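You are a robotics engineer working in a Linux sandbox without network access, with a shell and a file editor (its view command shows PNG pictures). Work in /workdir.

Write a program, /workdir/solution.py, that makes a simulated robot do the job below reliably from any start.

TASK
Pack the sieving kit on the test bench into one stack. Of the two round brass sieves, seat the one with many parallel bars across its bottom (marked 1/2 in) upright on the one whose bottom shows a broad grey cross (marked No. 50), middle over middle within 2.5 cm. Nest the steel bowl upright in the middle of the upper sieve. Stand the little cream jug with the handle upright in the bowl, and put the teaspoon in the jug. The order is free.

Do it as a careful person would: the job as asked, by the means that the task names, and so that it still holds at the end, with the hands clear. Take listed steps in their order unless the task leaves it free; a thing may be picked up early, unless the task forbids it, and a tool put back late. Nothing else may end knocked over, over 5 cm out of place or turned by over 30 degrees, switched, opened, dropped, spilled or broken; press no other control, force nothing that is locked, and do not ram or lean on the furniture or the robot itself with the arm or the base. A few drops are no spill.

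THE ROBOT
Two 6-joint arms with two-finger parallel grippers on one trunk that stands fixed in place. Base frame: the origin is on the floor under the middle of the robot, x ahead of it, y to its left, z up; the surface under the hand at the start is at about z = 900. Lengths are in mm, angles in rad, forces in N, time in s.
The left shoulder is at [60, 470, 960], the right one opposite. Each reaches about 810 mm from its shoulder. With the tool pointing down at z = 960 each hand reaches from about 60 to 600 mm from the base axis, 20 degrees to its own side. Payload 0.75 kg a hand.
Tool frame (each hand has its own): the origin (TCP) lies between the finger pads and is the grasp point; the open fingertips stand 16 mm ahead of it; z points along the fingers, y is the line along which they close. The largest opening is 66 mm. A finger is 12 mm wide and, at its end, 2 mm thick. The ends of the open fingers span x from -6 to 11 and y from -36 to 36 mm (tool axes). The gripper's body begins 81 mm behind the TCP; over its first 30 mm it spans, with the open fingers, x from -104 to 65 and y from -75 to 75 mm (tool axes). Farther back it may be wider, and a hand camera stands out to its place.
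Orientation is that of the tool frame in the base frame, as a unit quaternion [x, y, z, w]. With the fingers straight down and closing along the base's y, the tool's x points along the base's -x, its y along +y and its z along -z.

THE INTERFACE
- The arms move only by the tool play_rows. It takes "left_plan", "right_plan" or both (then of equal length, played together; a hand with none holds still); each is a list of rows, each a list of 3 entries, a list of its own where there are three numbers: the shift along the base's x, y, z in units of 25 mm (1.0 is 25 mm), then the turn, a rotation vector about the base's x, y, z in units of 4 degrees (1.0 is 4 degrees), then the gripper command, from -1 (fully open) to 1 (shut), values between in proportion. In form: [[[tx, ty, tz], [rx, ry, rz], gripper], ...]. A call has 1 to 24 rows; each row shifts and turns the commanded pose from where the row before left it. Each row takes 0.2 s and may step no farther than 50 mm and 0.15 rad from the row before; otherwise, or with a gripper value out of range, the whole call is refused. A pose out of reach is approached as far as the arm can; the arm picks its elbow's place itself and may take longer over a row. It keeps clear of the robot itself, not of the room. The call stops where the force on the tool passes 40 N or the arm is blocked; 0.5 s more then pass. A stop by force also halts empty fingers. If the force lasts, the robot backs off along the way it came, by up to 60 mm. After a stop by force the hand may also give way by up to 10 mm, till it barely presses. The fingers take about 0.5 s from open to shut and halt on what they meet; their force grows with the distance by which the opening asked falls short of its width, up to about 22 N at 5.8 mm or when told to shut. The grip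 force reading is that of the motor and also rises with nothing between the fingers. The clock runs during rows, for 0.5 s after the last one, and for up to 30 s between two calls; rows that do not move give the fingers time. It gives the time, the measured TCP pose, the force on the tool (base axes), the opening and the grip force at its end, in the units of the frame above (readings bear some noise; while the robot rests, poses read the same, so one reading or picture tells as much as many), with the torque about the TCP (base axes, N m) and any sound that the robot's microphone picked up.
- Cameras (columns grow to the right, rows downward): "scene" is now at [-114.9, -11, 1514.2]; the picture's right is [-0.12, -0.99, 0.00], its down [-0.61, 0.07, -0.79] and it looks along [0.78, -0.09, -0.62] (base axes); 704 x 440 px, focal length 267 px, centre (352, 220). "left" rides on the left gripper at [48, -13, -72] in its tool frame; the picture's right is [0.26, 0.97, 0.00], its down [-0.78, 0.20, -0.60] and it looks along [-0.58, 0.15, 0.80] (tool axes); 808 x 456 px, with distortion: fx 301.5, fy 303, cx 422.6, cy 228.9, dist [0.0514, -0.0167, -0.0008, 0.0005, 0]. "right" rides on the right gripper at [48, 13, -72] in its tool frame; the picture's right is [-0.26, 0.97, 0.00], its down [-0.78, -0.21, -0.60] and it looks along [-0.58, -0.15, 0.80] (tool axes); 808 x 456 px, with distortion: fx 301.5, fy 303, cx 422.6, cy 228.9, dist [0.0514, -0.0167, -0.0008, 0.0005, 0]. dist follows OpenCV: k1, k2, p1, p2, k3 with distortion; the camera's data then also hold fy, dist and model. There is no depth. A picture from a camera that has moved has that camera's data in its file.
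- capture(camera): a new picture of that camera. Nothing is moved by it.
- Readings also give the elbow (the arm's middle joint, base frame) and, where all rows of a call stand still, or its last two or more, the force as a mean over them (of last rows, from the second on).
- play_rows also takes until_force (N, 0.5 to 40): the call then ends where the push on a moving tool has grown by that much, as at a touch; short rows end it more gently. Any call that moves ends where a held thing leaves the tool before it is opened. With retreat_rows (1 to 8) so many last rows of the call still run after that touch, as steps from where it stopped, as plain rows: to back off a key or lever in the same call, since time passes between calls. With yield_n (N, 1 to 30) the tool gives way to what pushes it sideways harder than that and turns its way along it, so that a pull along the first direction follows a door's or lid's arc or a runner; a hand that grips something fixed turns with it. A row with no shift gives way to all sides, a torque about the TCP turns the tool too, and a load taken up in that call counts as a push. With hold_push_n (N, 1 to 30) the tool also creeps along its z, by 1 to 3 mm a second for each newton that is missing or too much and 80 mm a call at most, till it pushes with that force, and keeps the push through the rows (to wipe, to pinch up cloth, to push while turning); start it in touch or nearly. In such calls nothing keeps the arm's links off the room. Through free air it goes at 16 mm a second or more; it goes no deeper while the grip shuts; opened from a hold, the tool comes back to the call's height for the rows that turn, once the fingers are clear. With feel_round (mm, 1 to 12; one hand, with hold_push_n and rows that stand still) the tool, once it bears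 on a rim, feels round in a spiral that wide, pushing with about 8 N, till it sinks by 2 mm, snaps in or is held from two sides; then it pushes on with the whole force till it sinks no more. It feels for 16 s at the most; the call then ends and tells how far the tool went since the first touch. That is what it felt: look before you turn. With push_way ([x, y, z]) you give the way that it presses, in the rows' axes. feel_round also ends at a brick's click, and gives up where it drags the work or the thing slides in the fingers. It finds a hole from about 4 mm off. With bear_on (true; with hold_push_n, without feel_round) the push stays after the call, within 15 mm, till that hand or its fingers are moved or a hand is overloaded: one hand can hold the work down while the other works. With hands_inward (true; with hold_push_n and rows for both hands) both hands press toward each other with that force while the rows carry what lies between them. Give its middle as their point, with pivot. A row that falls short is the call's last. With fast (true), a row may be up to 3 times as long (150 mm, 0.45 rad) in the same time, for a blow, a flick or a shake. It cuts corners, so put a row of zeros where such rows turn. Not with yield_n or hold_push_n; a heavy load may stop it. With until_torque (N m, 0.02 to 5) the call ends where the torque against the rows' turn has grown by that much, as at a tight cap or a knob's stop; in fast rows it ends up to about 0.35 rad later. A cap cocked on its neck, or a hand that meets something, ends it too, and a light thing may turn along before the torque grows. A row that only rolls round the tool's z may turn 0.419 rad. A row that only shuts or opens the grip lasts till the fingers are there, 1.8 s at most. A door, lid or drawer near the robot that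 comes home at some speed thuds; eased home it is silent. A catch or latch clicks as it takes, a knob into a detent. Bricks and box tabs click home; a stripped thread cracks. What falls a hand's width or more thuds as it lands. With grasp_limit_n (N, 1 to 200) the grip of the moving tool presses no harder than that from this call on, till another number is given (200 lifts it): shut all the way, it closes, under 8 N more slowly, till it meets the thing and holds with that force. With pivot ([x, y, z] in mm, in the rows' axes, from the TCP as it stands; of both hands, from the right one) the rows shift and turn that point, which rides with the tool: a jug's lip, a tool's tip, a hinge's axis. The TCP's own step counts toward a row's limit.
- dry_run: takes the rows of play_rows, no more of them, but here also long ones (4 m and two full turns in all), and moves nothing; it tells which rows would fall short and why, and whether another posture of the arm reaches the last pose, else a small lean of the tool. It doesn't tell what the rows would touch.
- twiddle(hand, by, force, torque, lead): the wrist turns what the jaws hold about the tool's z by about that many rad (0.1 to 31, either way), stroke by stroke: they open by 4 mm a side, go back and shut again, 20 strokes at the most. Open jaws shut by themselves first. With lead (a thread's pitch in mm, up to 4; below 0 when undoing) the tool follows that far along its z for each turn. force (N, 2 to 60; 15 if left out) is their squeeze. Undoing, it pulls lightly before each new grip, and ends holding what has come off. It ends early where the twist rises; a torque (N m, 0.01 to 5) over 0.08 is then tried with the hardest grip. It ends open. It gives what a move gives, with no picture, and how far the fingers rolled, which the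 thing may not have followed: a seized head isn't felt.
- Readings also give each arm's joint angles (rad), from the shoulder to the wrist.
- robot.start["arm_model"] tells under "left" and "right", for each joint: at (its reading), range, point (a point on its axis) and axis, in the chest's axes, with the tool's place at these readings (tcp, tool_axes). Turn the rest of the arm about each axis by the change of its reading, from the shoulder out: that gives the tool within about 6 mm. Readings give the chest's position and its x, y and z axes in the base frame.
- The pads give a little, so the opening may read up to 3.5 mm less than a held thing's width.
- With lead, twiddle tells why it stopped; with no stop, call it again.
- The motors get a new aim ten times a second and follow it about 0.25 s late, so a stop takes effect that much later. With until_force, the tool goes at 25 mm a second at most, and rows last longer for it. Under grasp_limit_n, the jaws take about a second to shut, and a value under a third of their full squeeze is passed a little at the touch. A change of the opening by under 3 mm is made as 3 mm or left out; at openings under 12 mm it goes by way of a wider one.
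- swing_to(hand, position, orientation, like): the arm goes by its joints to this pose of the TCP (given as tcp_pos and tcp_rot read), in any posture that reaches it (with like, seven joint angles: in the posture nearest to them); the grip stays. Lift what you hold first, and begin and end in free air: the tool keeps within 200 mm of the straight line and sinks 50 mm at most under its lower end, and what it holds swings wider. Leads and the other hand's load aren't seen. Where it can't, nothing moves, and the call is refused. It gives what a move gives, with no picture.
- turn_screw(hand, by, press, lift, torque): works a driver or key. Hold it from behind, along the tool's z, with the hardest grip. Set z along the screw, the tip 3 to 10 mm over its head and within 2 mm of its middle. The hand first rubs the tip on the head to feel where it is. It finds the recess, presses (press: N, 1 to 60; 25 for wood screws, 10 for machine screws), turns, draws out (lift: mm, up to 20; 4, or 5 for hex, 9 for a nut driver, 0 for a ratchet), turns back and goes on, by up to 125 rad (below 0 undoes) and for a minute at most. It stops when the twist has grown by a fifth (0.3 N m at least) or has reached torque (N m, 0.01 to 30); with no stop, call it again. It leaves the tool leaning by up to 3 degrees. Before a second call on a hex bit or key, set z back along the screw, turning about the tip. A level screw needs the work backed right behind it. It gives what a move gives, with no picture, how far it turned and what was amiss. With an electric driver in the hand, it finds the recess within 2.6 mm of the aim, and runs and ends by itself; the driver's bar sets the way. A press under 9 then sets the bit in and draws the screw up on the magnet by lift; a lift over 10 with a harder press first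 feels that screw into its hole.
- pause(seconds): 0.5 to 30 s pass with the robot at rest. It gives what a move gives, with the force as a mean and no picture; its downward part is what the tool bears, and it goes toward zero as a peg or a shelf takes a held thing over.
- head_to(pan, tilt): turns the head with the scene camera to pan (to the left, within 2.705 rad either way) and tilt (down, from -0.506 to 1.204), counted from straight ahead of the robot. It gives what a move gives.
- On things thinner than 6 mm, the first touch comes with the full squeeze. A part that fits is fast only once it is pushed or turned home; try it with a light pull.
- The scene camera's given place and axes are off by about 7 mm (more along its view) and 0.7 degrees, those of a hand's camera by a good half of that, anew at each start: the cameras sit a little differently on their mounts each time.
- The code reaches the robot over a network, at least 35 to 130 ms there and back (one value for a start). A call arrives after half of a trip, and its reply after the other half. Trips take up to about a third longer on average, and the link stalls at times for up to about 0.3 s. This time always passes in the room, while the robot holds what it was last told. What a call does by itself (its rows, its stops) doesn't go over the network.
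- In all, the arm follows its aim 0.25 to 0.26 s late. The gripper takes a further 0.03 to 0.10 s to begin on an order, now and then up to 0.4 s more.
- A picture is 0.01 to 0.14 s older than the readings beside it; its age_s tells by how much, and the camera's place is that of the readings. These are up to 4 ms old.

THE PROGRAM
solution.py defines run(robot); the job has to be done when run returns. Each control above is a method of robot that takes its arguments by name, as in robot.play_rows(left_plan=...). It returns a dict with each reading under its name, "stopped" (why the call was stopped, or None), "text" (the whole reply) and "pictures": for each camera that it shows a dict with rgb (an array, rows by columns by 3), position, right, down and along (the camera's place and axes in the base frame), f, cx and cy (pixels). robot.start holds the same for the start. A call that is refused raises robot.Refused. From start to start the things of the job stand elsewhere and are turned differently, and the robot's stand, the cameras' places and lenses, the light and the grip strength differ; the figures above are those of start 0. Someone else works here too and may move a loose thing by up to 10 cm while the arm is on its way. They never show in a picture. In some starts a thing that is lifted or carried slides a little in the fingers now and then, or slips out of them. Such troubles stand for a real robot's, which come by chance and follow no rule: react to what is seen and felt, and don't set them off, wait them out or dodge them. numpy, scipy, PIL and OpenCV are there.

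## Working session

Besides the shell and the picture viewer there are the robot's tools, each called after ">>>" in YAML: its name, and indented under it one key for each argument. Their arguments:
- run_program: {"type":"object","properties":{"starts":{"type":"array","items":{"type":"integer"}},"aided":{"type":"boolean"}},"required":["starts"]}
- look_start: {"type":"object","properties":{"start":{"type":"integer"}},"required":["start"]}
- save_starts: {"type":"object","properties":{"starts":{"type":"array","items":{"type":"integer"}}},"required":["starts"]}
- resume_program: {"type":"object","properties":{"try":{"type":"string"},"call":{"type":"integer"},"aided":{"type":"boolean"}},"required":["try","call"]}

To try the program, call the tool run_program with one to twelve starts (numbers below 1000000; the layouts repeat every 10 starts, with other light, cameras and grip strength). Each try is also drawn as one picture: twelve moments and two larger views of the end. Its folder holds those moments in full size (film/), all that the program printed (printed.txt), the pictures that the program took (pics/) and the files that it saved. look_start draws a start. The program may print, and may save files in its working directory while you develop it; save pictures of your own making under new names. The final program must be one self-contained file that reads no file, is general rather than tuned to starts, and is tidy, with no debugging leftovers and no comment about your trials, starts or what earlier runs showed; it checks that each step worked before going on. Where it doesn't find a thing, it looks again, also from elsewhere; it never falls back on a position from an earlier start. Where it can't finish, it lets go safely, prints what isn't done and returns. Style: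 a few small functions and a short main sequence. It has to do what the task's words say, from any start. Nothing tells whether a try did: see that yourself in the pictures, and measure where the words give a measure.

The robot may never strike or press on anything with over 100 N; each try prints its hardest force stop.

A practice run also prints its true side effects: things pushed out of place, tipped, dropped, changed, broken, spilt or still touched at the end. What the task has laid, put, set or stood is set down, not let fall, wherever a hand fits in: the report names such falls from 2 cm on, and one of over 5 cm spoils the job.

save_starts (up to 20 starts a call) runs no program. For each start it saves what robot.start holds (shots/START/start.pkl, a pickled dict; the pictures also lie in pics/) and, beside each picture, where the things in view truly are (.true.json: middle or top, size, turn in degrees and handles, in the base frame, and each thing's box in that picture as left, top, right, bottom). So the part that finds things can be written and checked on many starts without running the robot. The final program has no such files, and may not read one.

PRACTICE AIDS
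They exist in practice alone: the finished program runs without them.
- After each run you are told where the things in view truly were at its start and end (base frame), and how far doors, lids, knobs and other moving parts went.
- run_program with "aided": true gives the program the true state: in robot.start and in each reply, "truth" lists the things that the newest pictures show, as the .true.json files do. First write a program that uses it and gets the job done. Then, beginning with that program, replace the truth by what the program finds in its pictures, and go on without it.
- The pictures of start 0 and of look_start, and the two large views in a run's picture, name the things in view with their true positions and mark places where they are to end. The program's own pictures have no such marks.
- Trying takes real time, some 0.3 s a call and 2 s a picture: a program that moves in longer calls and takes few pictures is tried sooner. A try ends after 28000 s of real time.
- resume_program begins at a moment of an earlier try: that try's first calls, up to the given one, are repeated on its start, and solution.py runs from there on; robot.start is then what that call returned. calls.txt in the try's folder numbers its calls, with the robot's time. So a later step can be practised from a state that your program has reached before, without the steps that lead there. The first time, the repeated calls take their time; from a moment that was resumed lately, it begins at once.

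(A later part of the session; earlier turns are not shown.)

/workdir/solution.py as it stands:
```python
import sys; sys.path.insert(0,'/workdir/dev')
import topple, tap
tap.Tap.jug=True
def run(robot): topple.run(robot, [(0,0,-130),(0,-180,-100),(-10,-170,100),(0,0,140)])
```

```bash
cd /workdir; sed -n 420,990p dev/sol.py
```

```text
        scores = line[best] + seen(shine, scoop, poses).mean(1) + plain + SPOON.match(view, poses, 1)
        scores -= 0.1 * sum(apart(poses, place) < 40 for place in tried[-2:])
        found.append((scores.max(), poses[scores.argmax()]))
    return max(found, key=lambda fit: fit[0])[1]


def scan_fallen(view, where):
    """Where the jug lies on its side, in the bowl or clear of the stack; None if it stands."""
    def score(poses, level):
        return FALLEN.match(view, poses, level) - (poses[:, 0] - where[BOWL][0]).clip(0) / 1000

    standing, places = scan(view, JUG, where[JUG][None])[1], bench_places(8, {}, 0)
    if standing > 0.62:
        return None
    clear = view.beside(places[:, :3] + FALLEN.radius * UP, where[BOWL][:3]) > 105
    places = np.r_[places[clear], stack_places(where[BOWL], JUG.level, play=15)]
    places = np.concatenate([places + upright(0 * UP, way) for way in np.radians(np.arange(0, 360, 15))])
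    pose, quality = best_fit(score, places, [5, 5, 0, 0, 0, 0.1])
    return accepted(FALLEN, pose, quality, 0.53) if quality > standing + 0.15 else None


def find_fallen(view, guess):
    """The lying jug from nearby, with its mouth at whichever end fits better."""
    poses = np.array([find([view], FALLEN, guess, 44, stray=25, rise=10, lean=0.001, ways=ways, least=0)
                      for ways in np.radians([(-15, 0, 15), (165, 180, 195)])])
    scores = FALLEN.match(view, poses, 2)
    return accepted(FALLEN, poses[scores.argmax()], scores.max(), 0.56)


def seated(pose, base):
    return pose[2] > base[2] + 1 and apart(pose, base) < 20


def find_pinched(views, changes, guess):
    """The pose of the held spoon, which may have swung in the pinch; the hand sees its scoop among reflections."""
    def poses(trials):
        turns = attitude(guess) * Rot.from_rotvec(trials[:, 3:])
        return posed(placed(PINCH, guess[None])[0] + trials[:, :3] - turns.apply(PINCH), turns)

    def score(trials, level):
        doubt, tried = np.square(trials / [12, 12, 6, 0.08, 0.3, 0.04]), poses(trials)
        by_hand = STEM.match(changes[1], tried, level) + SPOON.match(views[1], tried, level)
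        return SPOON.match(changes[0], tried, level) / 2 + by_hand / 4 - penalty(doubt)

    trials = np.meshgrid(np.arange(-32, 33, 4), np.arange(-32, 33, 4), [-9, 0, 9], 0, np.arange(-0.8, 0.9, 0.1), 0)
    best, quality = best_fit(score, np.stack(trials, -1).reshape(-1, 6), [4, 4, 6, 0.04, 0.06, 0.04])
    return accepted(SPOON, poses(best[None])[0], quality)


def spoon_stands(changes, jug):
    """Whether a handle that leans out over the jug's rim has come into all the pictures."""
    def score(poses, level):
        return np.min([HANDLE.match(view, poses, level) for view in changes], 0)

    angles = np.array(list(itertools.product(np.arange(0, 6.2, 0.15), (1.1, 1.2, 1.3), np.arange(0, 6.2, 0.785))))
    turns = Rot.from_euler('ZYX', angles)
    feet = jug[:3] + JUG.height * UP - 21 * heading(angles[:, 0]) - turns.apply([-10, 0, 8])
    return best_fit(score, posed(feet, turns), [3, 3, 1, 0.04, 0.04, 0.04])[1] > 0.23


def spoon_shows(view, jug, contrast):
    """Whether a streak crosses the otherwise plain mouth of the jug."""
    jug = find([view], JUG, upright(jug, bearing(jug[:3] - view.eye)), 6, stray=3, rise=3, lean=0.001)
    mouth = grid(upright(JUG.height * UP), np.arange(-20, 21))[:, :3]
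    grey = np.log(sample(view.rgb, view.pixels(placed(mouth, jug[None]))).mean(-1) + 8.0).reshape(41, 41)
    streaks = np.abs(grey[8:] + grey[:-8] - 2 * grey[4:-4]) * (apart(mouth, UP).reshape(41, 41)[4:-4] < 17)
    return streaks.max(0)[6:-6].mean() > contrast


# The arms

class Arm:
    """One arm with its hand camera. Its pictures correct the camera's seat and the tool's read pose (shift, skew)."""
    finger = np.array([(16.1, 42.9, -12.5), (9.8, 33, 14.8), (0, 33, 14.8), (-13.9, 37, -22.5)])
    finger_bulk = np.array([(12, -1, 17), (-2, -1, 17), (20, 12, -12), (26, 60, -45), (-24, 2, -45), (-24, 60, -45)])

    def __init__(self, robot, name, readings):
        self.robot, self.name, self.readings = robot, name, readings
        self.shoulder = np.array([60, 470 if name == 'left' else -470, 960.0])
        self.opening, self.load, self.shift, self.skew = 66, None, np.zeros(3), Rot.identity()
        self.seat, self.finger_edges = np.zeros(3), []
        self.calibrate(robot.start['pictures'][name])

    @property
    def at(self):
        return self.shift + self.readings[self.name + '_tcp_pos']

    @property
    def turn(self):
        return self.skew * Rot.from_quat(self.readings[self.name + '_tcp_rot'])

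    @property
    def gap(self):
        return self.readings[self.name + '_finger_gap']

    @property
    def held(self):
        """The pose of the thing in the fingers."""
        return posed(self.at + self.turn.apply(self.load[0]), self.turn * self.load[1])

    @held.setter
    def held(self, pose):
        self.load = self.turn.inv().apply(pose[:3] - self.at), self.turn.inv() * attitude(pose)

    def hides(self, view, pose):
        wrist = self.at - self.turn.apply(WRIST * UP)
        links = np.r_[np.linspace(self.at, wrist, 9)[2:], np.linspace(wrist, self.readings[self.name + '_elbow'], 9)]
        return view.beside(links, pose[:3] + 40 * UP).min() < 70

    def yaw(self, at, turn):
        """The tool's yaw, counted so that the wrist never rolls through its end stop."""
        out = bearing(at - self.shoulder)
        return out + wrapped(bearing(turn.apply([0, 1, 0])) - np.pi / 2 - out)

    def path(self, to, turn, step):
        """Rows along a straight line, which bends toward the shoulder where the elbow would lock straight."""
        swing = (self.yaw(to, turn) - self.yaw(self.at, self.turn)) * UP
        slant = (Rot.from_rotvec(-swing) * turn * self.turn.inv()).as_rotvec()
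        count = 1 + int(max(np.linalg.norm(to - self.at) / step, (abs(swing[2]) + np.linalg.norm(slant)) / 0.14))
        shares = np.linspace(0, 1, count + 1)[:, None]
        turns = Rot.from_rotvec(shares * swing) * Rot.from_rotvec(shares * slant)
        spins = self.skew.inv().apply((turns[1:] * turns[:-1].inv()).as_rotvec(degrees=True))
        points = self.at + shares * (to - self.at)
        wrists = points - self.shift - self.shoulder - (self.skew.inv() * turns * self.turn).apply(WRIST * UP)
        excess = 1 - np.sqrt(STRETCHED ** 2 - wrists[:, 2] ** 2) / apart(wrists, UP)
        points[1:] -= (wrists * [1, 1, 0] * excess.clip(0)[:, None])[1:]
        shifts = np.diff(points, axis=0)
        return [[list(shift / 25), list(spin / 4), 1 - self.opening / 33] for shift, spin in zip(shifts, spins)]

    def play(self, rows, **options):
        for k in range(0, len(rows), 24):
            self.readings.update(self.robot.play_rows(**{self.name + '_plan': rows[k:k + 24]}, **options))
            if self.readings['stopped']:
                raise Setback(self.readings['stopped'])

    def go(self, to, turn=None, within=np.inf, step=35, opening=None):
        """Moves straight, and makes up for what the soft joints leave undone till it is within so many mm."""
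        turn = self.turn if turn is None else turn
        self.opening = self.opening if opening is None else opening
        for _ in range(4):
            self.play(self.path(to, turn, step))
            if np.linalg.norm(to - self.at) < within and (turn * self.turn.inv()).magnitude() < within / 100:
                return

    def bring(self, pose, **options):
        """Moves the held thing to this pose."""
        turn = attitude(pose) * self.load[1].inv()
        self.go(pose[:3] - turn.apply(self.load[0]), turn, **options)
        if self.gap < EMPTY:
            raise Setback('the fingers are empty')

    def rest(self, rows, opening=None, **options):
        self.opening = self.opening if opening is None else opening
        self.play([[[0, 0, 0], [0, 0, 0], 1 - self.opening / 33]] * rows, **options)

    def touch_down(self, opening=None):
        """Sinks until the tool, or what it holds, bears on something."""
        self.rest(14, opening, hold_push_n=5, push_way=[0, 0, -1])

    def park(self):
        home, self.shift = self.shoulder + [190, 0, 200], np.zeros(3)
        if self.at[2] < 1070:
            self.go(np.r_[self.at[:2], 1090])
        if apart(self.at, home) > 30:
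            self.go(home, DOWN, opening=66)
        joints = self.name + '_joint angles'
        if abs(self.readings[joints][4]) > 1.5:  # the wrist has flipped over
            self.readings.update(self.robot.swing_to(hand=self.name, position=list(home), orientation=[0, 1, 0, 0],
                                                     like=self.robot.start[joints]))

    def view(self, picture, seat, hidden=()):
        eye, axes = camera(picture)
        eye = self.at + self.skew.apply(eye + self.shift - self.at) + self.turn.apply(seat)
        return View(picture, eye, self.skew.as_matrix() @ axes, (6, 3, 1.2, 18), hidden)

    def calibrate(self, picture):
        """Finds the camera's seat from the open fingers' outline, which stays put from picture to picture."""
        view = self.view(picture, np.zeros(3))
        self.finger_edges.append(view.edges)
        view.edges = np.mean(self.finger_edges, 0)
        steps = np.r_[np.linspace(0, 1, 13, False), np.linspace(1, 2, 6, False), np.linspace(2, 3, 14)]
        edge = np.stack([np.interp(steps, range(4), axis) for axis in self.finger.T], -1)
        outline, axes = np.stack([edge, edge * [1, -1, 1]]), self.turn.as_matrix().T

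        def score(seats, level):
            return view.along((outline - seats[:, None, None]) @ axes + self.at, level).mean((1, 2))

        self.seat = max((climb(score, start, [5, 5, 5]) for start in (self.seat, 0 * UP)), key=lambda fit: fit[1])[0]

    def look(self):
        picture = self.robot.capture(camera=self.name)['pictures'][self.name]
        if self.gap > 64 and len(self.finger_edges) < 4:
            self.calibrate(picture)
        bulk = self.finger_bulk + [0, self.gap / 2, 0]
        return self.view(picture, self.seat, [self.at + self.turn.apply(bulk * [1, side, 1]) for side in (1, -1)])

    def sight(self, shape, pose, reach, **doubt):
        """Finds a standing vessel, and corrects the readings so that they have it upright at this pose."""
        view = self.look()
        seen = find([view], shape, upright(pose), reach, **doubt)
        level = leaning(seen).inv()
        if (level * self.skew).magnitude() > 0.25:
            raise Setback(f'the {shape.name} does not stand upright')
        self.skew = level * self.skew
        self.shift = self.shift + pose[:3] - self.at - level.apply(seen[:3] - self.at)
        return view


def follow(views, shape, pose):
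    """Where a standing vessel is now, should someone have moved it."""
    return find(views, shape, pose, 108, stray=3, rise=0.1, lean=0.001)


def unmoved(views, shape, pose):
    now = follow(views, shape, pose)
    if apart(now, pose) > 15:
        raise Setback(f'the {shape.name} has been moved')
    return now


class Watch:
    """The head's camera and the free hand's camera, brought into agreement on the vessel that takes a thing."""

    def __init__(self, arm, shape, pose):
        self.arm, self.shape, self.pose = arm, shape, pose
        self.empty = self.aim()

    def aim(self):
        way = bearing(self.pose[:3] - self.arm.shoulder)
        squint = np.copysign(0.17, self.arm.shoulder[1])
        self.arm.go(np.r_[self.pose[:2], BENCH + 230] - 280 * heading(way), tool(way - squint, 0.4), within=20)
        view = head_view(self.arm.robot)
        self.pose = follow([view], self.shape, self.pose)
        rise, lean = (3, 0.005) if self.shape is JUG else (10, 0.06)
        return view, self.arm.sight(self.shape, self.pose, 60, stray=25, rise=rise, lean=lean, least=0.35)

    def look(self):
        """Both views, once it is sure that the vessel still stands where it stood."""
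        views = [head_view(self.arm.robot), self.arm.look()]
        self.pose = unmoved(views, self.shape, self.pose)
        return views

    def changes(self, views):
        return [view.since(empty) for view, empty in zip(views, self.empty)]

    def place(self, fit, height=0):
        """The pose that fit stands for, which is counted from the vessel's foot."""
        return raised(upright(self.pose) + fit, height)


# Choosing a grip

class Grip(namedtuple('Grip', 'offset tilt lean opening')):
    """How a hand holds a thing: the TCP's offset from its foot (forward, left, up) and the tool's slant."""

    def pose(self, foot, yaw):
        return foot[:3] + Rot.from_rotvec(yaw * UP).apply(self.offset), tool(yaw, self.tilt, self.lean)


def rim_grips(radius, height, lean, opening):
    return [Grip((0, side * radius, height), tilt, -side * lean, opening)
            for side, tilt in itertools.product((1, -1), np.radians([0, 15, 30, 42]))]


# The jug is safest with its belly in the fingers; a tilted tool reaches farther, but the bowl's rim keeps it higher.
GRIPS = {BARS: rim_grips(99, 30, 0.17, 40), BOWL: rim_grips(74, 53, 0.31, 36),
         JUG: [Grip((-1, 0, height), np.radians(tilt), 0, 66)
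               for tilt, height in ((25, 28), (30, 32), (35, 39), (40, 46), (45, 51), (50, 56))]}


class Pinch(namedtuple('Pinch', 'along most slant', defaults=(BROAD, np.inf, Rot.identity()))):
    """How a hand takes the spoon, with the scoop behind the fingers: where, with what tilt at most, and how slanted."""

    def pose(self, arm, spoon, gain=1):
        at = np.r_[spoon[:2], BENCH + 17] + self.along * heading(spoon[5])
        out = bearing(at - arm.shoulder)
        twist = np.clip(wrapped(spoon[5] + np.pi - out), -2.8, 2.8)
        tilt = np.interp(apart(at, arm.shoulder), (560, 630), (0.25, 0.55)) * np.cos(twist)
        return at, self.slant * tool(out + twist, gain * min(tilt, self.most))


def obstacles(where, but):
    """The other things as upright cylinders: the middle of each top, and its radius."""
    tops = {shape: [(pose[:3] + shape.height * UP, shape.radius)] for shape, pose in where.items() if shape is not but}
    return sum(tops.values(), [(where[JUG][:3] + 46 * heading(where[JUG][5]) + 62 * UP, 10)])


def awkwardness(arm, grip, foot, yaw, rise, near):
    """A cost for stretching, twisting, coming from the bench's crowded back, or nearing the obstacles."""
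    at, turn = grip.pose(foot, yaw)
    half = grip.opening / 2
    hull = np.array([(5, half + 3, 15), (12, half + 10, -5), (-8, half + 10, -5), (18, half + 18, -25),
                     (-15, half + 18, -25), (27, half + 27, -55), (-27, half + 27, -55), (28, 77, -81), (-28, 77, -81),
                     (28, 40, -81), (-28, 40, -81), (28, 0, -81), (-28, 0, -81), (62, 20, -72), (-115, 30, -100)])
    points = at + turn.apply(np.r_[hull, hull * [1, -1, 1]])
    depths = [np.minimum(radius - apart(points, top), top[2] - points[:, 2]).max() + 8 for top, radius in near]
    stretch = np.linalg.norm(at + rise * UP - turn.apply(WRIST * UP) - arm.shoulder - arm.shift) - REACH
    twist = wrapped(yaw - bearing(at - arm.shoulder))
    behind = (at[0] - foot[0] + apart(at, foot)) / 30
    strain = max(stretch / 4, stretch - 18, 0) + twist ** 2 / 2 + twist ** 6 / 50
    return max([0] + depths) / 2 + strain + behind + 3 * grip.tilt + grip.offset[2] / 5


def plan(arm, shape, grips, where, goal, carry):
    """The best grip, with the yaws for taking the vessel and setting it down; no finger may meet the jug's handle."""
    def best_yaw(grip, foot, near=(), handle=0):
        yaws = np.radians(np.arange(-180, 180, 10))
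        costs = [awkwardness(arm, grip, foot, yaw, max(carry - foot[2], RETREAT), near) for yaw in yaws]
        return min(zip(costs + handle * np.sin(yaws - foot[5]) ** 12, yaws))

    near, handle = obstacles(where, but=shape), 24 if shape is JUG else 0
    options = [(best_yaw(grip, where[shape], near, handle), best_yaw(grip, goal), grip) for grip in grips]
    take, put, grip = min(options, key=lambda option: option[0][0] + option[1][0])
    return grip, take[1], put[1]


# The steps

def come_down(arm, at, turn):
    arm.go(at + 50 * UP, turn)
    arm.go(at, turn, within=12)


def approach(arm, shape, pose, yaw, tilt):
    """Looks at a vessel from nearby, and brings the arm into agreement with the head's camera on it."""
    back, height = (120 * np.sin(tilt), 45 + 120 * np.cos(tilt)) if shape is JUG else (85 + 100 * tilt, 170)
    come_down(arm, pose[:3] - back * heading(yaw) + height * UP, tool(yaw, tilt))
    view = head_view(arm.robot)
    if not arm.hides(view, pose):
        unmoved([view], shape, pose)
    arm.sight(shape, pose, 60, stray=25, rise=10, lean=0.06, least=0.35)


def close_on(arm, shape, pose, narrowest, widest):
    arm.rest(4, opening=0, grasp_limit_n=200)
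    if not narrowest < arm.gap < widest:
        raise Setback(f'the fingers missed the {shape.name}')
    arm.held = pose


def take_vessel(arm, shape, pose, grip, yaw):
    approach(arm, shape, pose, yaw, grip.tilt)
    at, turn = grip.pose(pose, yaw)
    ready = (93 - grip.offset[2]) / np.cos(grip.tilt) if shape is JUG else 45
    arm.go(at - turn.apply((ready + 10 if shape is JUG else 100) * UP), turn, within=10)
    arm.sight(shape, pose, 28, stray=10, rise=4, lean=0.015)
    for share, within in ((1, 3 if shape is JUG else 6), (0.65, np.inf), (0.3, np.inf), (0, 6)):
        arm.go(at - turn.apply(share * ready * UP), turn, within, step=12, opening=grip.opening)
    close_on(arm, shape, pose, *((52, 70) if shape is JUG else (1, 10)))


def sight_spoon(arm, pose, pinch):
    """Finds the lying spoon with the hand's camera: first all of it, then its handle from close by."""
    at, turn = pinch.pose(arm, pose, gain=1.7)
    come_down(arm, pose[:3] - turn.apply([-48, 0, 143]), turn)
    pose = find([arm.look()], LYING, pose, 108, rise=4, lean=0.01, ways=np.radians(np.arange(-16, 17, 4)), least=0.12)
    at, turn = pinch._replace(along=BROAD).pose(arm, pose)
    arm.go(at + pinch.slant.apply(85 * UP), turn, opening=28)
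    arm.go(at + pinch.slant.apply(35 * UP), turn, within=6, step=15)
    across = heading(pose[5] + np.pi / 2)
    flat = upright(np.r_[pose[:2], BENCH], pose[5])
    seen = find([arm.look()], HANDLE, flat, 12, stray=6, rise=0.5, lean=0.001, least=0.45)
    return upright(pose[:3] + across * ((seen - pose)[:3] @ across), seen[5])


def take_spoon(arm, pose, pinch):
    at, turn = pinch.pose(arm, sight_spoon(arm, pose, pinch))
    if apart(at, arm.at) > 20:
        arm.go(at + 50 * UP, turn)
    arm.go(at + 22 * UP, turn, within=4, opening=24)
    arm.go(at + 12 * UP, turn)
    arm.touch_down()
    arm.go(np.r_[at[:2], arm.at[2]], turn)
    arm.touch_down(opening=14)  # narrower, in case a finger rests on the spoon's neighbour
    yaw = arm.yaw(at, turn)
    pose = upright(arm.at + pinch.along * heading(yaw) - 16 * UP, yaw + np.pi)
    close_on(arm, SPOON, pose, 4 if pinch.along == BROAD else EMPTY, 11)


def lift(arm, height):
    arm.bring(np.r_[arm.held[:2], height, arm.held[3:]], within=15, step=15)


def let_go(arm):
    arm.rest(3, opening=min(arm.gap + 22, 66))
    arm.load, start, turn = None, arm.at, arm.turn
    for distance in (30, RETREAT):
        arm.go(start + distance * UP, turn, step=15)


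def deliver(arm, watch, carry, lower):
    """Lifts the held thing and lowers it into place, anew after a setback; failing that, puts it back."""
    origin = arm.held
    for attempt in range(4):
        try:
            lift(arm, carry)
            if attempt:
                watch.aim()
            return lower()
        except Setback as setback:
            if arm.gap < EMPTY:
                raise
            print(f'Lifting again: {setback}')
    lift(arm, carry + 40)
    for height in (carry + 40 - origin[2], 40, 15):
        arm.bring(raised(origin, height), step=20)
    raise Setback(f'the {watch.shape.name} would not take the thing')


def lower_spoon(arm, watch, fit):
    for height in (115, 92):
        arm.bring(watch.place(fit, height), within=8, step=20)
        views = watch.look()
        arm.held = find_pinched(views, watch.changes(views), arm.held)
    arm.bring(watch.place(fit, 85), within=4)
    for height in (60, 30, 0):
        arm.bring(watch.place(fit, height), step=12)
    seen = find(watch.changes(watch.look()), HANDLE, arm.held, 16, stray=5, least=0.05)
    if np.linalg.norm((seen - watch.place(fit))[:3]) > 25:
        raise Setback('the teaspoon has not gone into the jug')


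def lower_vessel(arm, watch, shape, fit):
    near = dict(reach=32, stray=5 if shape is JUG else 10, least=0.16)
    wide = near if shape is JUG else dict(reach=42, stray=15, rise=10, lean=0.1)
    top = arm.held[2] - watch.place(fit)[2]
    for heights, doubt in (((top,), wide), ((top / 2 + 15, 30), near)):
        for height in heights:
            arm.bring(watch.place(fit, height), step=15)
        arm.held = find(watch.look(), shape, arm.held, **doubt)
    arm.bring(watch.place(fit, 15), step=12)
    arm.touch_down()
    arm.held = find(watch.look(), shape, arm.held, **near)
    if np.linalg.norm((arm.held - watch.place(fit))[:3]) > 10:
        raise Setback(f'the {shape.name} does not sit in the middle')


def roomy_spot(arm, pile):
    return np.r_[pile[0], pile[1] + np.copysign(260, arm.shoulder[1]), BENCH]


def shift_spoon(arm, pose, pile):
    """Takes the spoon by its arched neck, leaning away from the pile, and lays it where a hand has room."""
    take_spoon(arm, pose, Pinch(NECK, slant=Rot.from_rotvec(0.3 * heading(bearing(pose - pile) + np.pi / 2))))
    lift(arm, BENCH + 25)
    arm.bring(np.r_[roomy_spot(arm, pile) + 25 * UP, arm.held[3:]], step=20)
    arm.touch_down()
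    let_go(arm)


def put_spoon(arm, watcher, where, spoon, perhaps_in):
    """Gives whether the spoon is in the jug. A jug on the stack asks for a steep pinch, to keep the camera off it."""
    piled = where[BARS][2] > BENCH + 1
    sieve, pinch = (BARS, Pinch(most=0)) if piled else (CROSS, Pinch())
    Watch(watcher, sieve, where[sieve])  # levels the watcher, for which the jug is too small
    watch = Watch(watcher, JUG, where[JUG])
    yaw = bearing(watch.pose[:3] - arm.shoulder) + ASKEW
    if piled:
        approach(arm, BARS, where[BARS], yaw - ASKEW, 0.45)
    else:
        approach(arm, JUG, watch.pose, yaw, np.interp(apart(watch.pose, arm.shoulder), (540, 660), (0.4, 0.85)))
    if perhaps_in and spoon_shows(arm.look(), watch.pose, 0.42):
        return True
    at, _ = pinch.pose(arm, spoon)
    if piled and (apart(at, where[sieve]) < 195 or apart(at, arm.shoulder) > 560):
        shift_spoon(arm, spoon, where[sieve])
        return False
    take_spoon(arm, spoon, pinch)
    fit = np.r_[15 * heading(yaw) + 78 * UP, 1.36 * heading(yaw - np.pi / 2)[:2], yaw + np.pi]
    deliver(arm, watch, watch.pose[2] + 130, lambda: lower_spoon(arm, watch, fit))
    let_go(arm)
    arm.park()
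    return spoon_stands(watch.changes(watch.look()), watch.pose)


def stack(arm, watcher, where, shape, base, jolted):
    watch = Watch(watcher, base, where[base])
    carry = BENCH + {BARS: 90, BOWL: 160, JUG: 145}[shape]
    seat = upright((shape.level - base.level) * UP)
    arm.shift = watcher.shift  # a first guess at how the head's camera is off
    grips = GRIPS[JUG][-1:] if jolted and shape is JUG else GRIPS[shape]  # the last clears a spoon leaning any way
    grip, take, put = plan(arm, shape, grips, where, watch.place(seat), carry)
    take_vessel(arm, shape, where[shape], grip, take)
    way = arm.held[5] + put - take
    fit = seat + upright((-4 if shape is JUG else 0) * heading(way), way)
    deliver(arm, watch, carry, lambda: lower_vessel(arm, watch, shape, fit))
    let_go(arm)


def stand_up(arm, pose, pile):
    """Takes the fallen jug by its neck, carries it to where a hand has room and swings it upright."""
    def go(height, within, tilt=0.0):
        turn = slant * tool(out + np.clip(wrapped(pose[5] - out), -2.8, 2.8), tilt)
        arm.go(pose[:3] + 29 * heading(pose[5]) + 35 * UP + slant.apply(height * UP), turn, within, step=12)

    out = bearing(pose[:3] - arm.shoulder)
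    slant = Rot.from_rotvec(np.interp(apart(pose, arm.shoulder), (500, 620), (0, 0.45)) * heading(out - np.pi / 2))
    yaw = out + wrapped(2 * (pose[5] - out)) / 2
    come_down(arm, pose[:3] + slant.apply(150 * UP - 80 * heading(yaw)), slant * tool(yaw))
    pose = find_fallen(arm.look(), pose)
    go(75, within=6)
    pose = find([arm.look()], FALLEN, pose, 20, stray=10, rise=5, lean=0.001, least=0.3)
    for height, within in ((40, 3), (20, np.inf), (0, 7)):
        go(height, within)
    close_on(arm, FALLEN, pose, 48, 70)
    for height, tilt in ((10, 0), (65, 0.4)):  # the mouth rises, so that the spoon stays in
        go(height + pose[2] - BENCH, 15, tilt)
    spot = roomy_spot(arm, pile) + 90 * UP
    arm.go(np.r_[spot[:2], arm.at[2]], step=20)
    for tilt, within in ((0.6, np.inf), (1.45, 8)):
        arm.go(spot, tool(bearing(spot - arm.shoulder) + ASKEW, tilt), within)
    arm.touch_down()
    let_go(arm)


def withdraw(arm):
    """Sets down whatever the hand holds, lets go and parks."""
    height = np.inf
    while arm.load and arm.gap > EMPTY and arm.at[2] < height - 5:
        height = arm.at[2]
        arm.touch_down()
    if arm.opening == 0:
        let_go(arm)
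    arm.park()


def survey(robot, arms, misses):
    """A view of the whole bench with the hands clear; after each miss it is taken from elsewhere."""
    for arm in arms:
        withdraw(arm)
    robot.head_to(pan=[-0.1, -0.3, 0.1][misses % 3], tilt=0.8)
    return head_view(robot)


def nearest_first(arms, pose):
    return sorted(arms, key=lambda arm: apart(arm.shoulder, pose))


def run(robot):
    readings = dict(robot.start)
    arms = [Arm(robot, name, readings) for name in ('left', 'right')]
    steps, spoon_in, jolted, tried, misses = STACK, False, False, [], 0
    for _ in range(24):
        try:
            view = survey(robot, arms, misses)
            where = scan_vessels(view)
            steps = [(shape, base) for shape, base in STACK if not seated(where[shape], where[base])]
            fallen = scan_fallen(view, where) if jolted else None
            if fallen is not None:
                steps = [(JUG, BOWL)]
                stand_up(nearest_first(arms, fallen)[0], fallen, where[CROSS])
            elif jolted and not steps:
                spoon_in, jolted = spoon_in and spoon_shows(view, where[JUG], 0.17), False
            elif not spoon_in and len(tried) < (EARLY_TRIES if steps else 10):
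                tried.append(scan_spoon(view, where, tried))
                spoon_in = put_spoon(*nearest_first(arms, tried[-1]), where, tried[-1], perhaps_in=len(tried) > 1)
            elif steps:
                stack(*nearest_first(arms, where[steps[0][0]]), where, *steps[0], jolted)
            else:
                break
            misses = 0
        except (Setback, robot.Refused) as setback:
            print(f'Looking again: {setback}')
            jolted, misses = jolted or steps == [(JUG, BOWL)], misses + 1
    for arm in arms:
        with suppress(Setback, robot.Refused):
            withdraw(arm)
    for shape, base in steps + [(SPOON, JUG)] * (jolted or not spoon_in):
        print(f'Not done: the {shape.name} has not been seen in the {base.name}')
```

```bash
cd /workdir; cp solution.py dev/stub_topple.py; cp dev/sol.py dev/sol_v13.py; cp dev/sol.py solution.py; python3 -m py_compile solution.py && echo ok; ls
```

```text
ok
__pycache__
dev
pics
runs
shots
solution.py
start0
```

>>> run_program:
  starts: [263,264,265,266,267,268]

```text
start 263: the program ran to its end; ended at 271 s after 187 calls; force stops 0; side effects: none; picture: runs/098_start263/film.png
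truly, at the start (base frame, mm): test sieve middle [451.0, 265.0, 926.0], turned -89.0 degrees; test sieve middle [401.0, 28.0, 926.0], turned 98.0 degrees; weighing bowl middle [445.0, -297.0, 930.0], turned 0.0 degrees; creamer jug middle [412.0, -200.0, 937.0], turned 0.0 degrees; teaspoon middle [427.0, -114.0, 907.0], turned -2.0 degrees; gauge plunger middle [655.0, -50.0, 1093.0], slid to -0.0 (shut 0.0, open 75.0); hot plate dial middle [584.0, 235.0, 939.0], turned to 0.0 degrees (shut 0.0, open 140.0)
truly, at the end (base frame, mm): test sieve middle [455.0, 23.0, 978.0], turned -108.0 degrees; test sieve middle [459.0, 31.0, 926.0], turned 97.0 degrees; weighing bowl middle [459.0, 27.0, 986.0], turned 30.0 degrees; creamer jug middle [464.0, 34.0, 997.0], turned 20.0 degrees; teaspoon middle [461.0, 43.0, 1023.0], turned -101.0 degrees; pan of damp stone middle [410.0, 490.0, 952.0], turned -87.0 degrees; pan of damp stone middle [410.0, 490.0, 917.0], turned -90.0 degrees; tin of asphalt binder middle [410.0, 660.0, 927.0], turned 0.0 degrees; bench balance tare key middle [549.0, -405.0, 938.0], slid to -0.0 (shut 0.0, open 3.0); sample cup middle [560.0, 490.0, 955.0], turned 0.0 degrees; asphalt core middle [410.0, 770.0, 931.0], turned 0.0 degrees; sample oven door middle [495.0, 823.0, 1137.0], turned to 0.0 degrees (shut 0.0, open 110.0)
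truly, parts that move: gauge plunger slides from 0 (shut) to 75 (open) mm: -0 at the start, -0 to -0 on the way, -0 at the end; hot plate dial turns from 0 (shut) to 140 (open) degrees: 0 at the start, 0 to 0 on the way, 0 at the end; sample oven power switch turns from -12 (shut) to 12 (open) degrees: -12 at the start, -12 to -12 on the way, -12 at the end; sample oven door turns from 0 (shut) to 110 (open) degrees: 0 at the start, 0 to 0 on the way, 0 at the end; bench balance tare key slides from 0 (shut) to 3 (open) mm: -0 at the start, -0 to -0 on the way, -0 at the end; bags drawer slides from 0 (shut) to 368 (open) mm: 0 at the start, 0 to 0 on the way, 0 at the end; discs drawer slides from 0 (shut) to 368 (open) mm: 0 at the start, 0 to 0 on the way, 0 at the end
Looking again: stopped in row 9 (right hand): the held thing left the tool; the commanded pose is now the measured one

start 264: the program ran to its end; ended at 261 s after 181 calls; force stops 0; side effects: none; picture: runs/098_start264/film.png
truly, at the start (base frame, mm): test sieve middle [530.0, 260.0, 926.0], turned 0.0 degrees; test sieve middle [496.0, 23.0, 926.0], turned -87.0 degrees; weighing bowl middle [545.0, -297.0, 930.0], turned 0.0 degrees; creamer jug middle [512.0, -200.0, 937.0], turned 0.0 degrees; teaspoon middle [469.0, -138.0, 907.0], turned 180.0 degrees; pan of damp stone middle [510.0, 490.0, 952.0], turned -87.0 degrees; pan of damp stone middle [510.0, 490.0, 917.0], turned -90.0 degrees; tin of asphalt binder middle [510.0, 660.0, 927.0], turned 0.0 degrees; sample cup middle [660.0, 490.0, 955.0], turned 0.0 degrees; asphalt core middle [510.0, 770.0, 931.0], turned 0.0 degrees; sample oven power switch middle [606.0, 715.0, 957.0], turned to -12.0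 degrees (shut -12.0, open 12.0)
truly, at the end (base frame, mm): test sieve middle [490.0, 21.0, 978.0], turned -28.0 degrees; test sieve middle [496.0, 23.0, 926.0], turned -87.0 degrees; weighing bowl middle [496.0, 24.0, 986.0], turned 11.0 degrees; creamer jug middle [503.0, 31.0, 997.0], turned 20.0 degrees; teaspoon middle [501.0, 38.0, 1022.0], turned -130.0 degrees; pan of damp stone middle [510.0, 490.0, 952.0], turned -87.0 degrees; pan of damp stone middle [510.0, 490.0, 917.0], turned -90.0 degrees; tin of asphalt binder middle [510.0, 660.0, 927.0], turned 0.0 degrees
truly, parts that move: sample oven power switch turns from -12 (shut) to 12 (open) degrees: -12 at the start, -12 to -12 on the way, -12 at the end; hot plate dial turns from 0 (shut) to 140 (open) degrees: 0 at the start, 0 to 0 on the way, 0 at the end; gauge plunger slides from 0 (shut) to 75 (open) mm: -0 at the start, -0 to -0 on the way, -0 at the end; bench balance tare key slides from 0 (shut) to 3 (open) mm: -0 at the start, -0 to -0 on the way, -0 at the end; bags drawer slides from 0 (shut) to 368 (open) mm: 0 at the start, 0 to 0 on the way, 0 at the end; discs drawer slides from 0 (shut) to 368 (open) mm: 0 at the start, 0 to 0 on the way, 0 at the end
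Looking again: stopped in row 1 (left hand): the held thing left the tool; the commanded pose is now the measured one

start 265: the program ran to its end; ended at 226 s after 164 calls; force stops 0; side effects: none; picture: runs/098_start265/film.png
truly, at the start (base frame, mm): test sieve middle [427.0, 200.0, 926.0], turned -90.0 degrees; test sieve middle [423.0, -19.0, 926.0], turned -89.0 degrees; weighing bowl middle [388.0, -403.0, 930.0], turned 41.0 degrees; creamer jug middle [412.0, -250.0, 937.0], turned 0.0 degrees; teaspoon middle [445.0, -174.0, 907.0], turned 171.0 degrees; pan of damp stone middle [410.0, 440.0, 952.0], turned -87.0 degrees; pan of damp stone middle [410.0, 440.0, 917.0], turned -90.0 degrees; tin of asphalt binder middle [410.0, 610.0, 927.0], turned 0.0 degrees; sample cup middle [560.0, 440.0, 955.0], turned 0.0 degrees; sample oven power switch middle [506.0, 665.0, 957.0], turned to -12.0 degrees (shut -12.0, open 12.0); asphalt core middle [410.0, 720.0, 931.0], turned 0.0 degrees; sample oven door middle [495.0, 773.0, 1137.0], turned to 0.0 degrees (shut 0.0, open 110.0); bench balance tare key middle [549.0, -455.0, 938.0], slid to -0.0 (shut 0.0, open 3.0); gauge plunger middle [655.0, -100.0, 1093.0], slid to -0.0 (shut 0.0, open 75.0)
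truly, at the end (base frame, mm): test sieve middle [421.0, -25.0, 978.0], turned -121.0 degrees; test sieve middle [423.0, -19.0, 926.0], turned -89.0 degrees; weighing bowl middle [413.0, -18.0, 986.0], turned 96.0 degrees; creamer jug middle [424.0, -10.0, 997.0], turned 27.0 degrees; teaspoon middle [420.0, -2.0, 1022.0], turned -102.0 degrees; pan of damp stone middle [410.0, 440.0, 952.0], turned -87.0 degrees; pan of damp stone middle [410.0, 440.0, 917.0], turned -90.0 degrees; tin of asphalt binder middle [410.0, 610.0, 927.0], turned 0.0 degrees; bench balance tare key middle [549.0, -455.0, 938.0], slid to -0.0 (shut 0.0, open 3.0); asphalt core middle [410.0, 720.0, 931.0], turned 0.0 degrees; sample cup middle [560.0, 440.0, 955.0], turned 0.0 degrees; sample oven power switch middle [506.0, 665.0, 957.0], turned to -12.0 degrees (shut -12.0, open 12.0); sample oven door middle [495.0, 773.0, 1137.0], turned to 0.0 degrees (shut 0.0, open 110.0)
truly, parts that move: sample oven power switch turns from -12 (shut) to 12 (open) degrees: -12 at the start, -12 to -12 on the way, -12 at the end; sample oven door turns from 0 (shut) to 110 (open) degrees: 0 at the start, 0 to 0 on the way, 0 at the end; bench balance tare key slides from 0 (shut) to 3 (open) mm: -0 at the start, -0 to -0 on the way, -0 at the end; gauge plunger slides from 0 (shut) to 75 (open) mm: -0 at the start, -0 to -0 on the way, -0 at the end; hot plate dial turns from 0 (shut) to 140 (open) degrees: 0 at the start, 0 to 0 on the way, 0 at the end; bags drawer slides from 0 (shut) to 368 (open) mm: 0 at the start, 0 to 0 on the way, 0 at the end; discs drawer slides from 0 (shut) to 368 (open) mm: 0 at the start, 0 to 0 on the way, 0 at the end
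Lifting again: the jug has been moved

start 266: the program ran to its end; ended at 218 s after 159 calls; force stops 0; side effects: none; picture: runs/098_start266/film.png
truly, at the start (base frame, mm): test sieve middle [430.0, 210.0, 926.0], turned 0.0 degrees; test sieve middle [421.0, -28.0, 926.0], turned 178.0 degrees; weighing bowl middle [399.0, -454.0, 930.0], turned 146.0 degrees; creamer jug middle [412.0, -250.0, 937.0], turned 0.0 degrees; teaspoon middle [438.0, -176.0, 907.0], turned 1.0 degrees; pan of damp stone middle [410.0, 440.0, 952.0], turned -87.0 degrees; pan of damp stone middle [410.0, 440.0, 917.0], turned -90.0 degrees; tin of asphalt binder middle [410.0, 610.0, 927.0], turned 0.0 degrees; sample cup middle [560.0, 440.0, 955.0], turned 0.0 degrees; sample oven power switch middle [506.0, 665.0, 957.0], turned to -12.0 degrees (shut -12.0, open 12.0); asphalt core middle [410.0, 720.0, 931.0], turned 0.0 degrees; sample oven door middle [495.0, 773.0, 1137.0], turned to 0.0 degrees (shut 0.0, open 110.0); gauge plunger middle [655.0, -100.0, 1093.0], slid to -0.0 (shut 0.0, open 75.0); bench balance tare key middle [549.0, -455.0, 938.0], slid to -0.0 (shut 0.0, open 3.0)
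truly, at the end (base frame, mm): test sieve middle [418.0, -31.0, 978.0], turned -36.0 degrees; test sieve middle [421.0, -28.0, 926.0], turned 178.0 degrees; weighing bowl middle [412.0, -29.0, 986.0], turned -167.0 degrees; creamer jug middle [420.0, -22.0, 997.0], turned 19.0 degrees; teaspoon middle [416.0, -14.0, 1022.0], turned -118.0 degrees; pan of damp stone middle [410.0, 440.0, 952.0], turned -87.0 degrees; pan of damp stone middle [410.0, 440.0, 917.0], turned -90.0 degrees; tin of asphalt binder middle [410.0, 610.0, 927.0], turned 0.0 degrees; asphalt core middle [410.0, 720.0, 931.0], turned 0.0 degrees; sample cup middle [560.0, 440.0, 955.0], turned 0.0 degrees; bench balance tare key middle [549.0, -455.0, 938.0], slid to -0.0 (shut 0.0, open 3.0); sample oven power switch middle [506.0, 665.0, 957.0], turned to -12.0 degrees (shut -12.0, open 12.0); sample oven door middle [495.0, 773.0, 1137.0], turned to 0.0 degrees (shut 0.0, open 110.0)
truly, parts that move: sample oven power switch turns from -12 (shut) to 12 (open) degrees: -12 at the start, -12 to -12 on the way, -12 at the end; sample oven door turns from 0 (shut) to 110 (open) degrees: 0 at the start, 0 to 0 on the way, 0 at the end; gauge plunger slides from 0 (shut) to 75 (open) mm: -0 at the start, -0 to -0 on the way, -0 at the end; bench balance tare key slides from 0 (shut) to 3 (open) mm: -0 at the start, -0 to -0 on the way, -0 at the end; hot plate dial turns from 0 (shut) to 140 (open) degrees: 0 at the start, 0 to 0 on the way, 0 at the end; bags drawer slides from 0 (shut) to 368 (open) mm: 0 at the start, 0 to 0 on the way, 0 at the end; discs drawer slides from 0 (shut) to 368 (open) mm: 0 at the start, 0 to 0 on the way, 0 at the end

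start 267: the program ran to its end; ended at 256 s after 183 calls; force stops 0; side effects: none; picture: runs/098_start267/film.png
truly, at the start (base frame, mm): test sieve middle [455.0, 266.0, 926.0], turned 178.0 degrees; test sieve middle [484.0, 40.0, 926.0], turned 89.0 degrees; weighing bowl middle [452.0, -395.0, 930.0], turned 92.0 degrees; creamer jug middle [465.0, -216.0, 937.0], turned 4.0 degrees; teaspoon middle [460.0, -115.0, 907.0], turned 0.0 degrees; pan of damp stone middle [460.0, 490.0, 952.0], turned -87.0 degrees; pan of damp stone middle [460.0, 490.0, 917.0], turned -90.0 degrees; tin of asphalt binder middle [460.0, 660.0, 927.0], turned 0.0 degrees; sample cup middle [610.0, 490.0, 955.0], turned 0.0 degrees; asphalt core middle [460.0, 770.0, 931.0], turned 0.0 degrees; sample oven door middle [545.0, 823.0, 1137.0], turned to 0.0 degrees (shut 0.0, open 110.0)
truly, at the end (base frame, mm): test sieve middle [481.0, 36.0, 978.0], turned 144.0 degrees; test sieve middle [484.0, 40.0, 926.0], turned 89.0 degrees; weighing bowl middle [482.0, 43.0, 986.0], turned 107.0 degrees; creamer jug middle [485.0, 48.0, 997.0], turned 24.0 degrees; teaspoon middle [473.0, 58.0, 1022.0], turned -95.0 degrees; pan of damp stone middle [460.0, 490.0, 952.0], turned -87.0 degrees; pan of damp stone middle [460.0, 490.0, 917.0], turned -90.0 degrees; tin of asphalt binder middle [460.0, 660.0, 927.0], turned 0.0 degrees; sample cup middle [610.0, 490.0, 955.0], turned 0.0 degrees; bench balance tare key middle [599.0, -405.0, 938.0], slid to -0.0 (shut 0.0, open 3.0); asphalt core middle [460.0, 770.0, 931.0], turned 0.0 degrees; sample oven power switch middle [556.0, 715.0, 957.0], turned to -12.0 degrees (shut -12.0, open 12.0)
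truly, parts that move: sample oven door turns from 0 (shut) to 110 (open) degrees: 0 at the start, 0 to 0 on the way, 0 at the end; bench balance tare key slides from 0 (shut) to 3 (open) mm: -0 at the start, -0 to -0 on the way, -0 at the end; sample oven power switch turns from -12 (shut) to 12 (open) degrees: -12 at the start, -12 to -12 on the way, -12 at the end; hot plate dial turns from 0 (shut) to 140 (open) degrees: 0 at the start, 0 to 0 on the way, 0 at the end; gauge plunger slides from 0 (shut) to 75 (open) mm: -0 at the start, -0 to -0 on the way, -0 at the end; bags drawer slides from 0 (shut) to 368 (open) mm: 0 at the start, 0 to 0 on the way, 0 at the end
Looking again: the fingers missed the 1/2 in sieve

start 268: the program ran to its end; ended at 342 s after 244 calls; force stops 0; side effects: none; picture: runs/098_start268/film.png
truly, at the start (base frame, mm): test sieve middle [422.0, 214.0, 926.0], turned -94.0 degrees; test sieve middle [395.0, -25.0, 926.0], turned -95.0 degrees; weighing bowl middle [389.0, -426.0, 930.0], turned -84.0 degrees; creamer jug middle [412.0, -250.0, 937.0], turned 0.0 degrees; teaspoon middle [410.0, -165.0, 907.0], turned 0.0 degrees; pan of damp stone middle [410.0, 440.0, 952.0], turned -87.0 degrees; pan of damp stone middle [410.0, 440.0, 917.0], turned -90.0 degrees; tin of asphalt binder middle [410.0, 610.0, 927.0], turned 0.0 degrees; sample cup middle [560.0, 440.0, 955.0], turned 0.0 degrees; asphalt core middle [410.0, 720.0, 931.0], turned 0.0 degrees; sample oven door middle [495.0, 773.0, 1137.0], turned to 0.0 degrees (shut 0.0, open 110.0); bench balance tare key middle [549.0, -455.0, 938.0], slid to -0.0 (shut 0.0, open 3.0); gauge plunger middle [655.0, -100.0, 1093.0], slid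 to -0.0 (shut 0.0, open 75.0)
truly, at the end (base frame, mm): test sieve middle [392.0, -28.0, 978.0], turned -112.0 degrees; test sieve middle [395.0, -25.0, 926.0], turned -95.0 degrees; weighing bowl middle [389.0, -26.0, 986.0], turned -35.0 degrees; creamer jug middle [400.0, -25.0, 997.0], turned 17.0 degrees; teaspoon middle [388.0, -43.0, 1023.0], turned 90.0 degrees; pan of damp stone middle [410.0, 440.0, 952.0], turned -87.0 degrees; pan of damp stone middle [410.0, 440.0, 917.0], turned -90.0 degrees; tin of asphalt binder middle [410.0, 610.0, 927.0], turned 0.0 degrees; bench balance tare key middle [549.0, -455.0, 938.0], slid to -0.0 (shut 0.0, open 3.0); sample oven power switch middle [506.0, 665.0, 957.0], turned to -12.0 degrees (shut -12.0, open 12.0); sample cup middle [560.0, 440.0, 955.0], turned 0.0 degrees; sample oven door middle [495.0, 773.0, 1137.0], turned to 0.0 degrees (shut 0.0, open 110.0)
truly, parts that move: sample oven door turns from 0 (shut) to 110 (open) degrees: 0 at the start, 0 to 0 on the way, 0 at the end; bench balance tare key slides from 0 (shut) to 3 (open) mm: -0 at the start, -0 to -0 on the way, -0 at the end; gauge plunger slides from 0 (shut) to 75 (open) mm: -0 at the start, -0 to -0 on the way, -0 at the end; sample oven power switch turns from -12 (shut) to 12 (open) degrees: -12 at the start, -12 to -12 on the way, -12 at the end; hot plate dial turns from 0 (shut) to 140 (open) degrees: 0 at the start, 0 to 0 on the way, 0 at the end; bags drawer slides from 0 (shut) to 368 (open) mm: 0 at the start, 0 to 0 on the way, 0 at the end
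Looking again: stopped in row 7 (left hand): the held thing left the tool; the commanded pose is now the measured one
Looking again: stopped in row 9 (right hand): the held thing left the tool; the commanded pose is now the measured one
```

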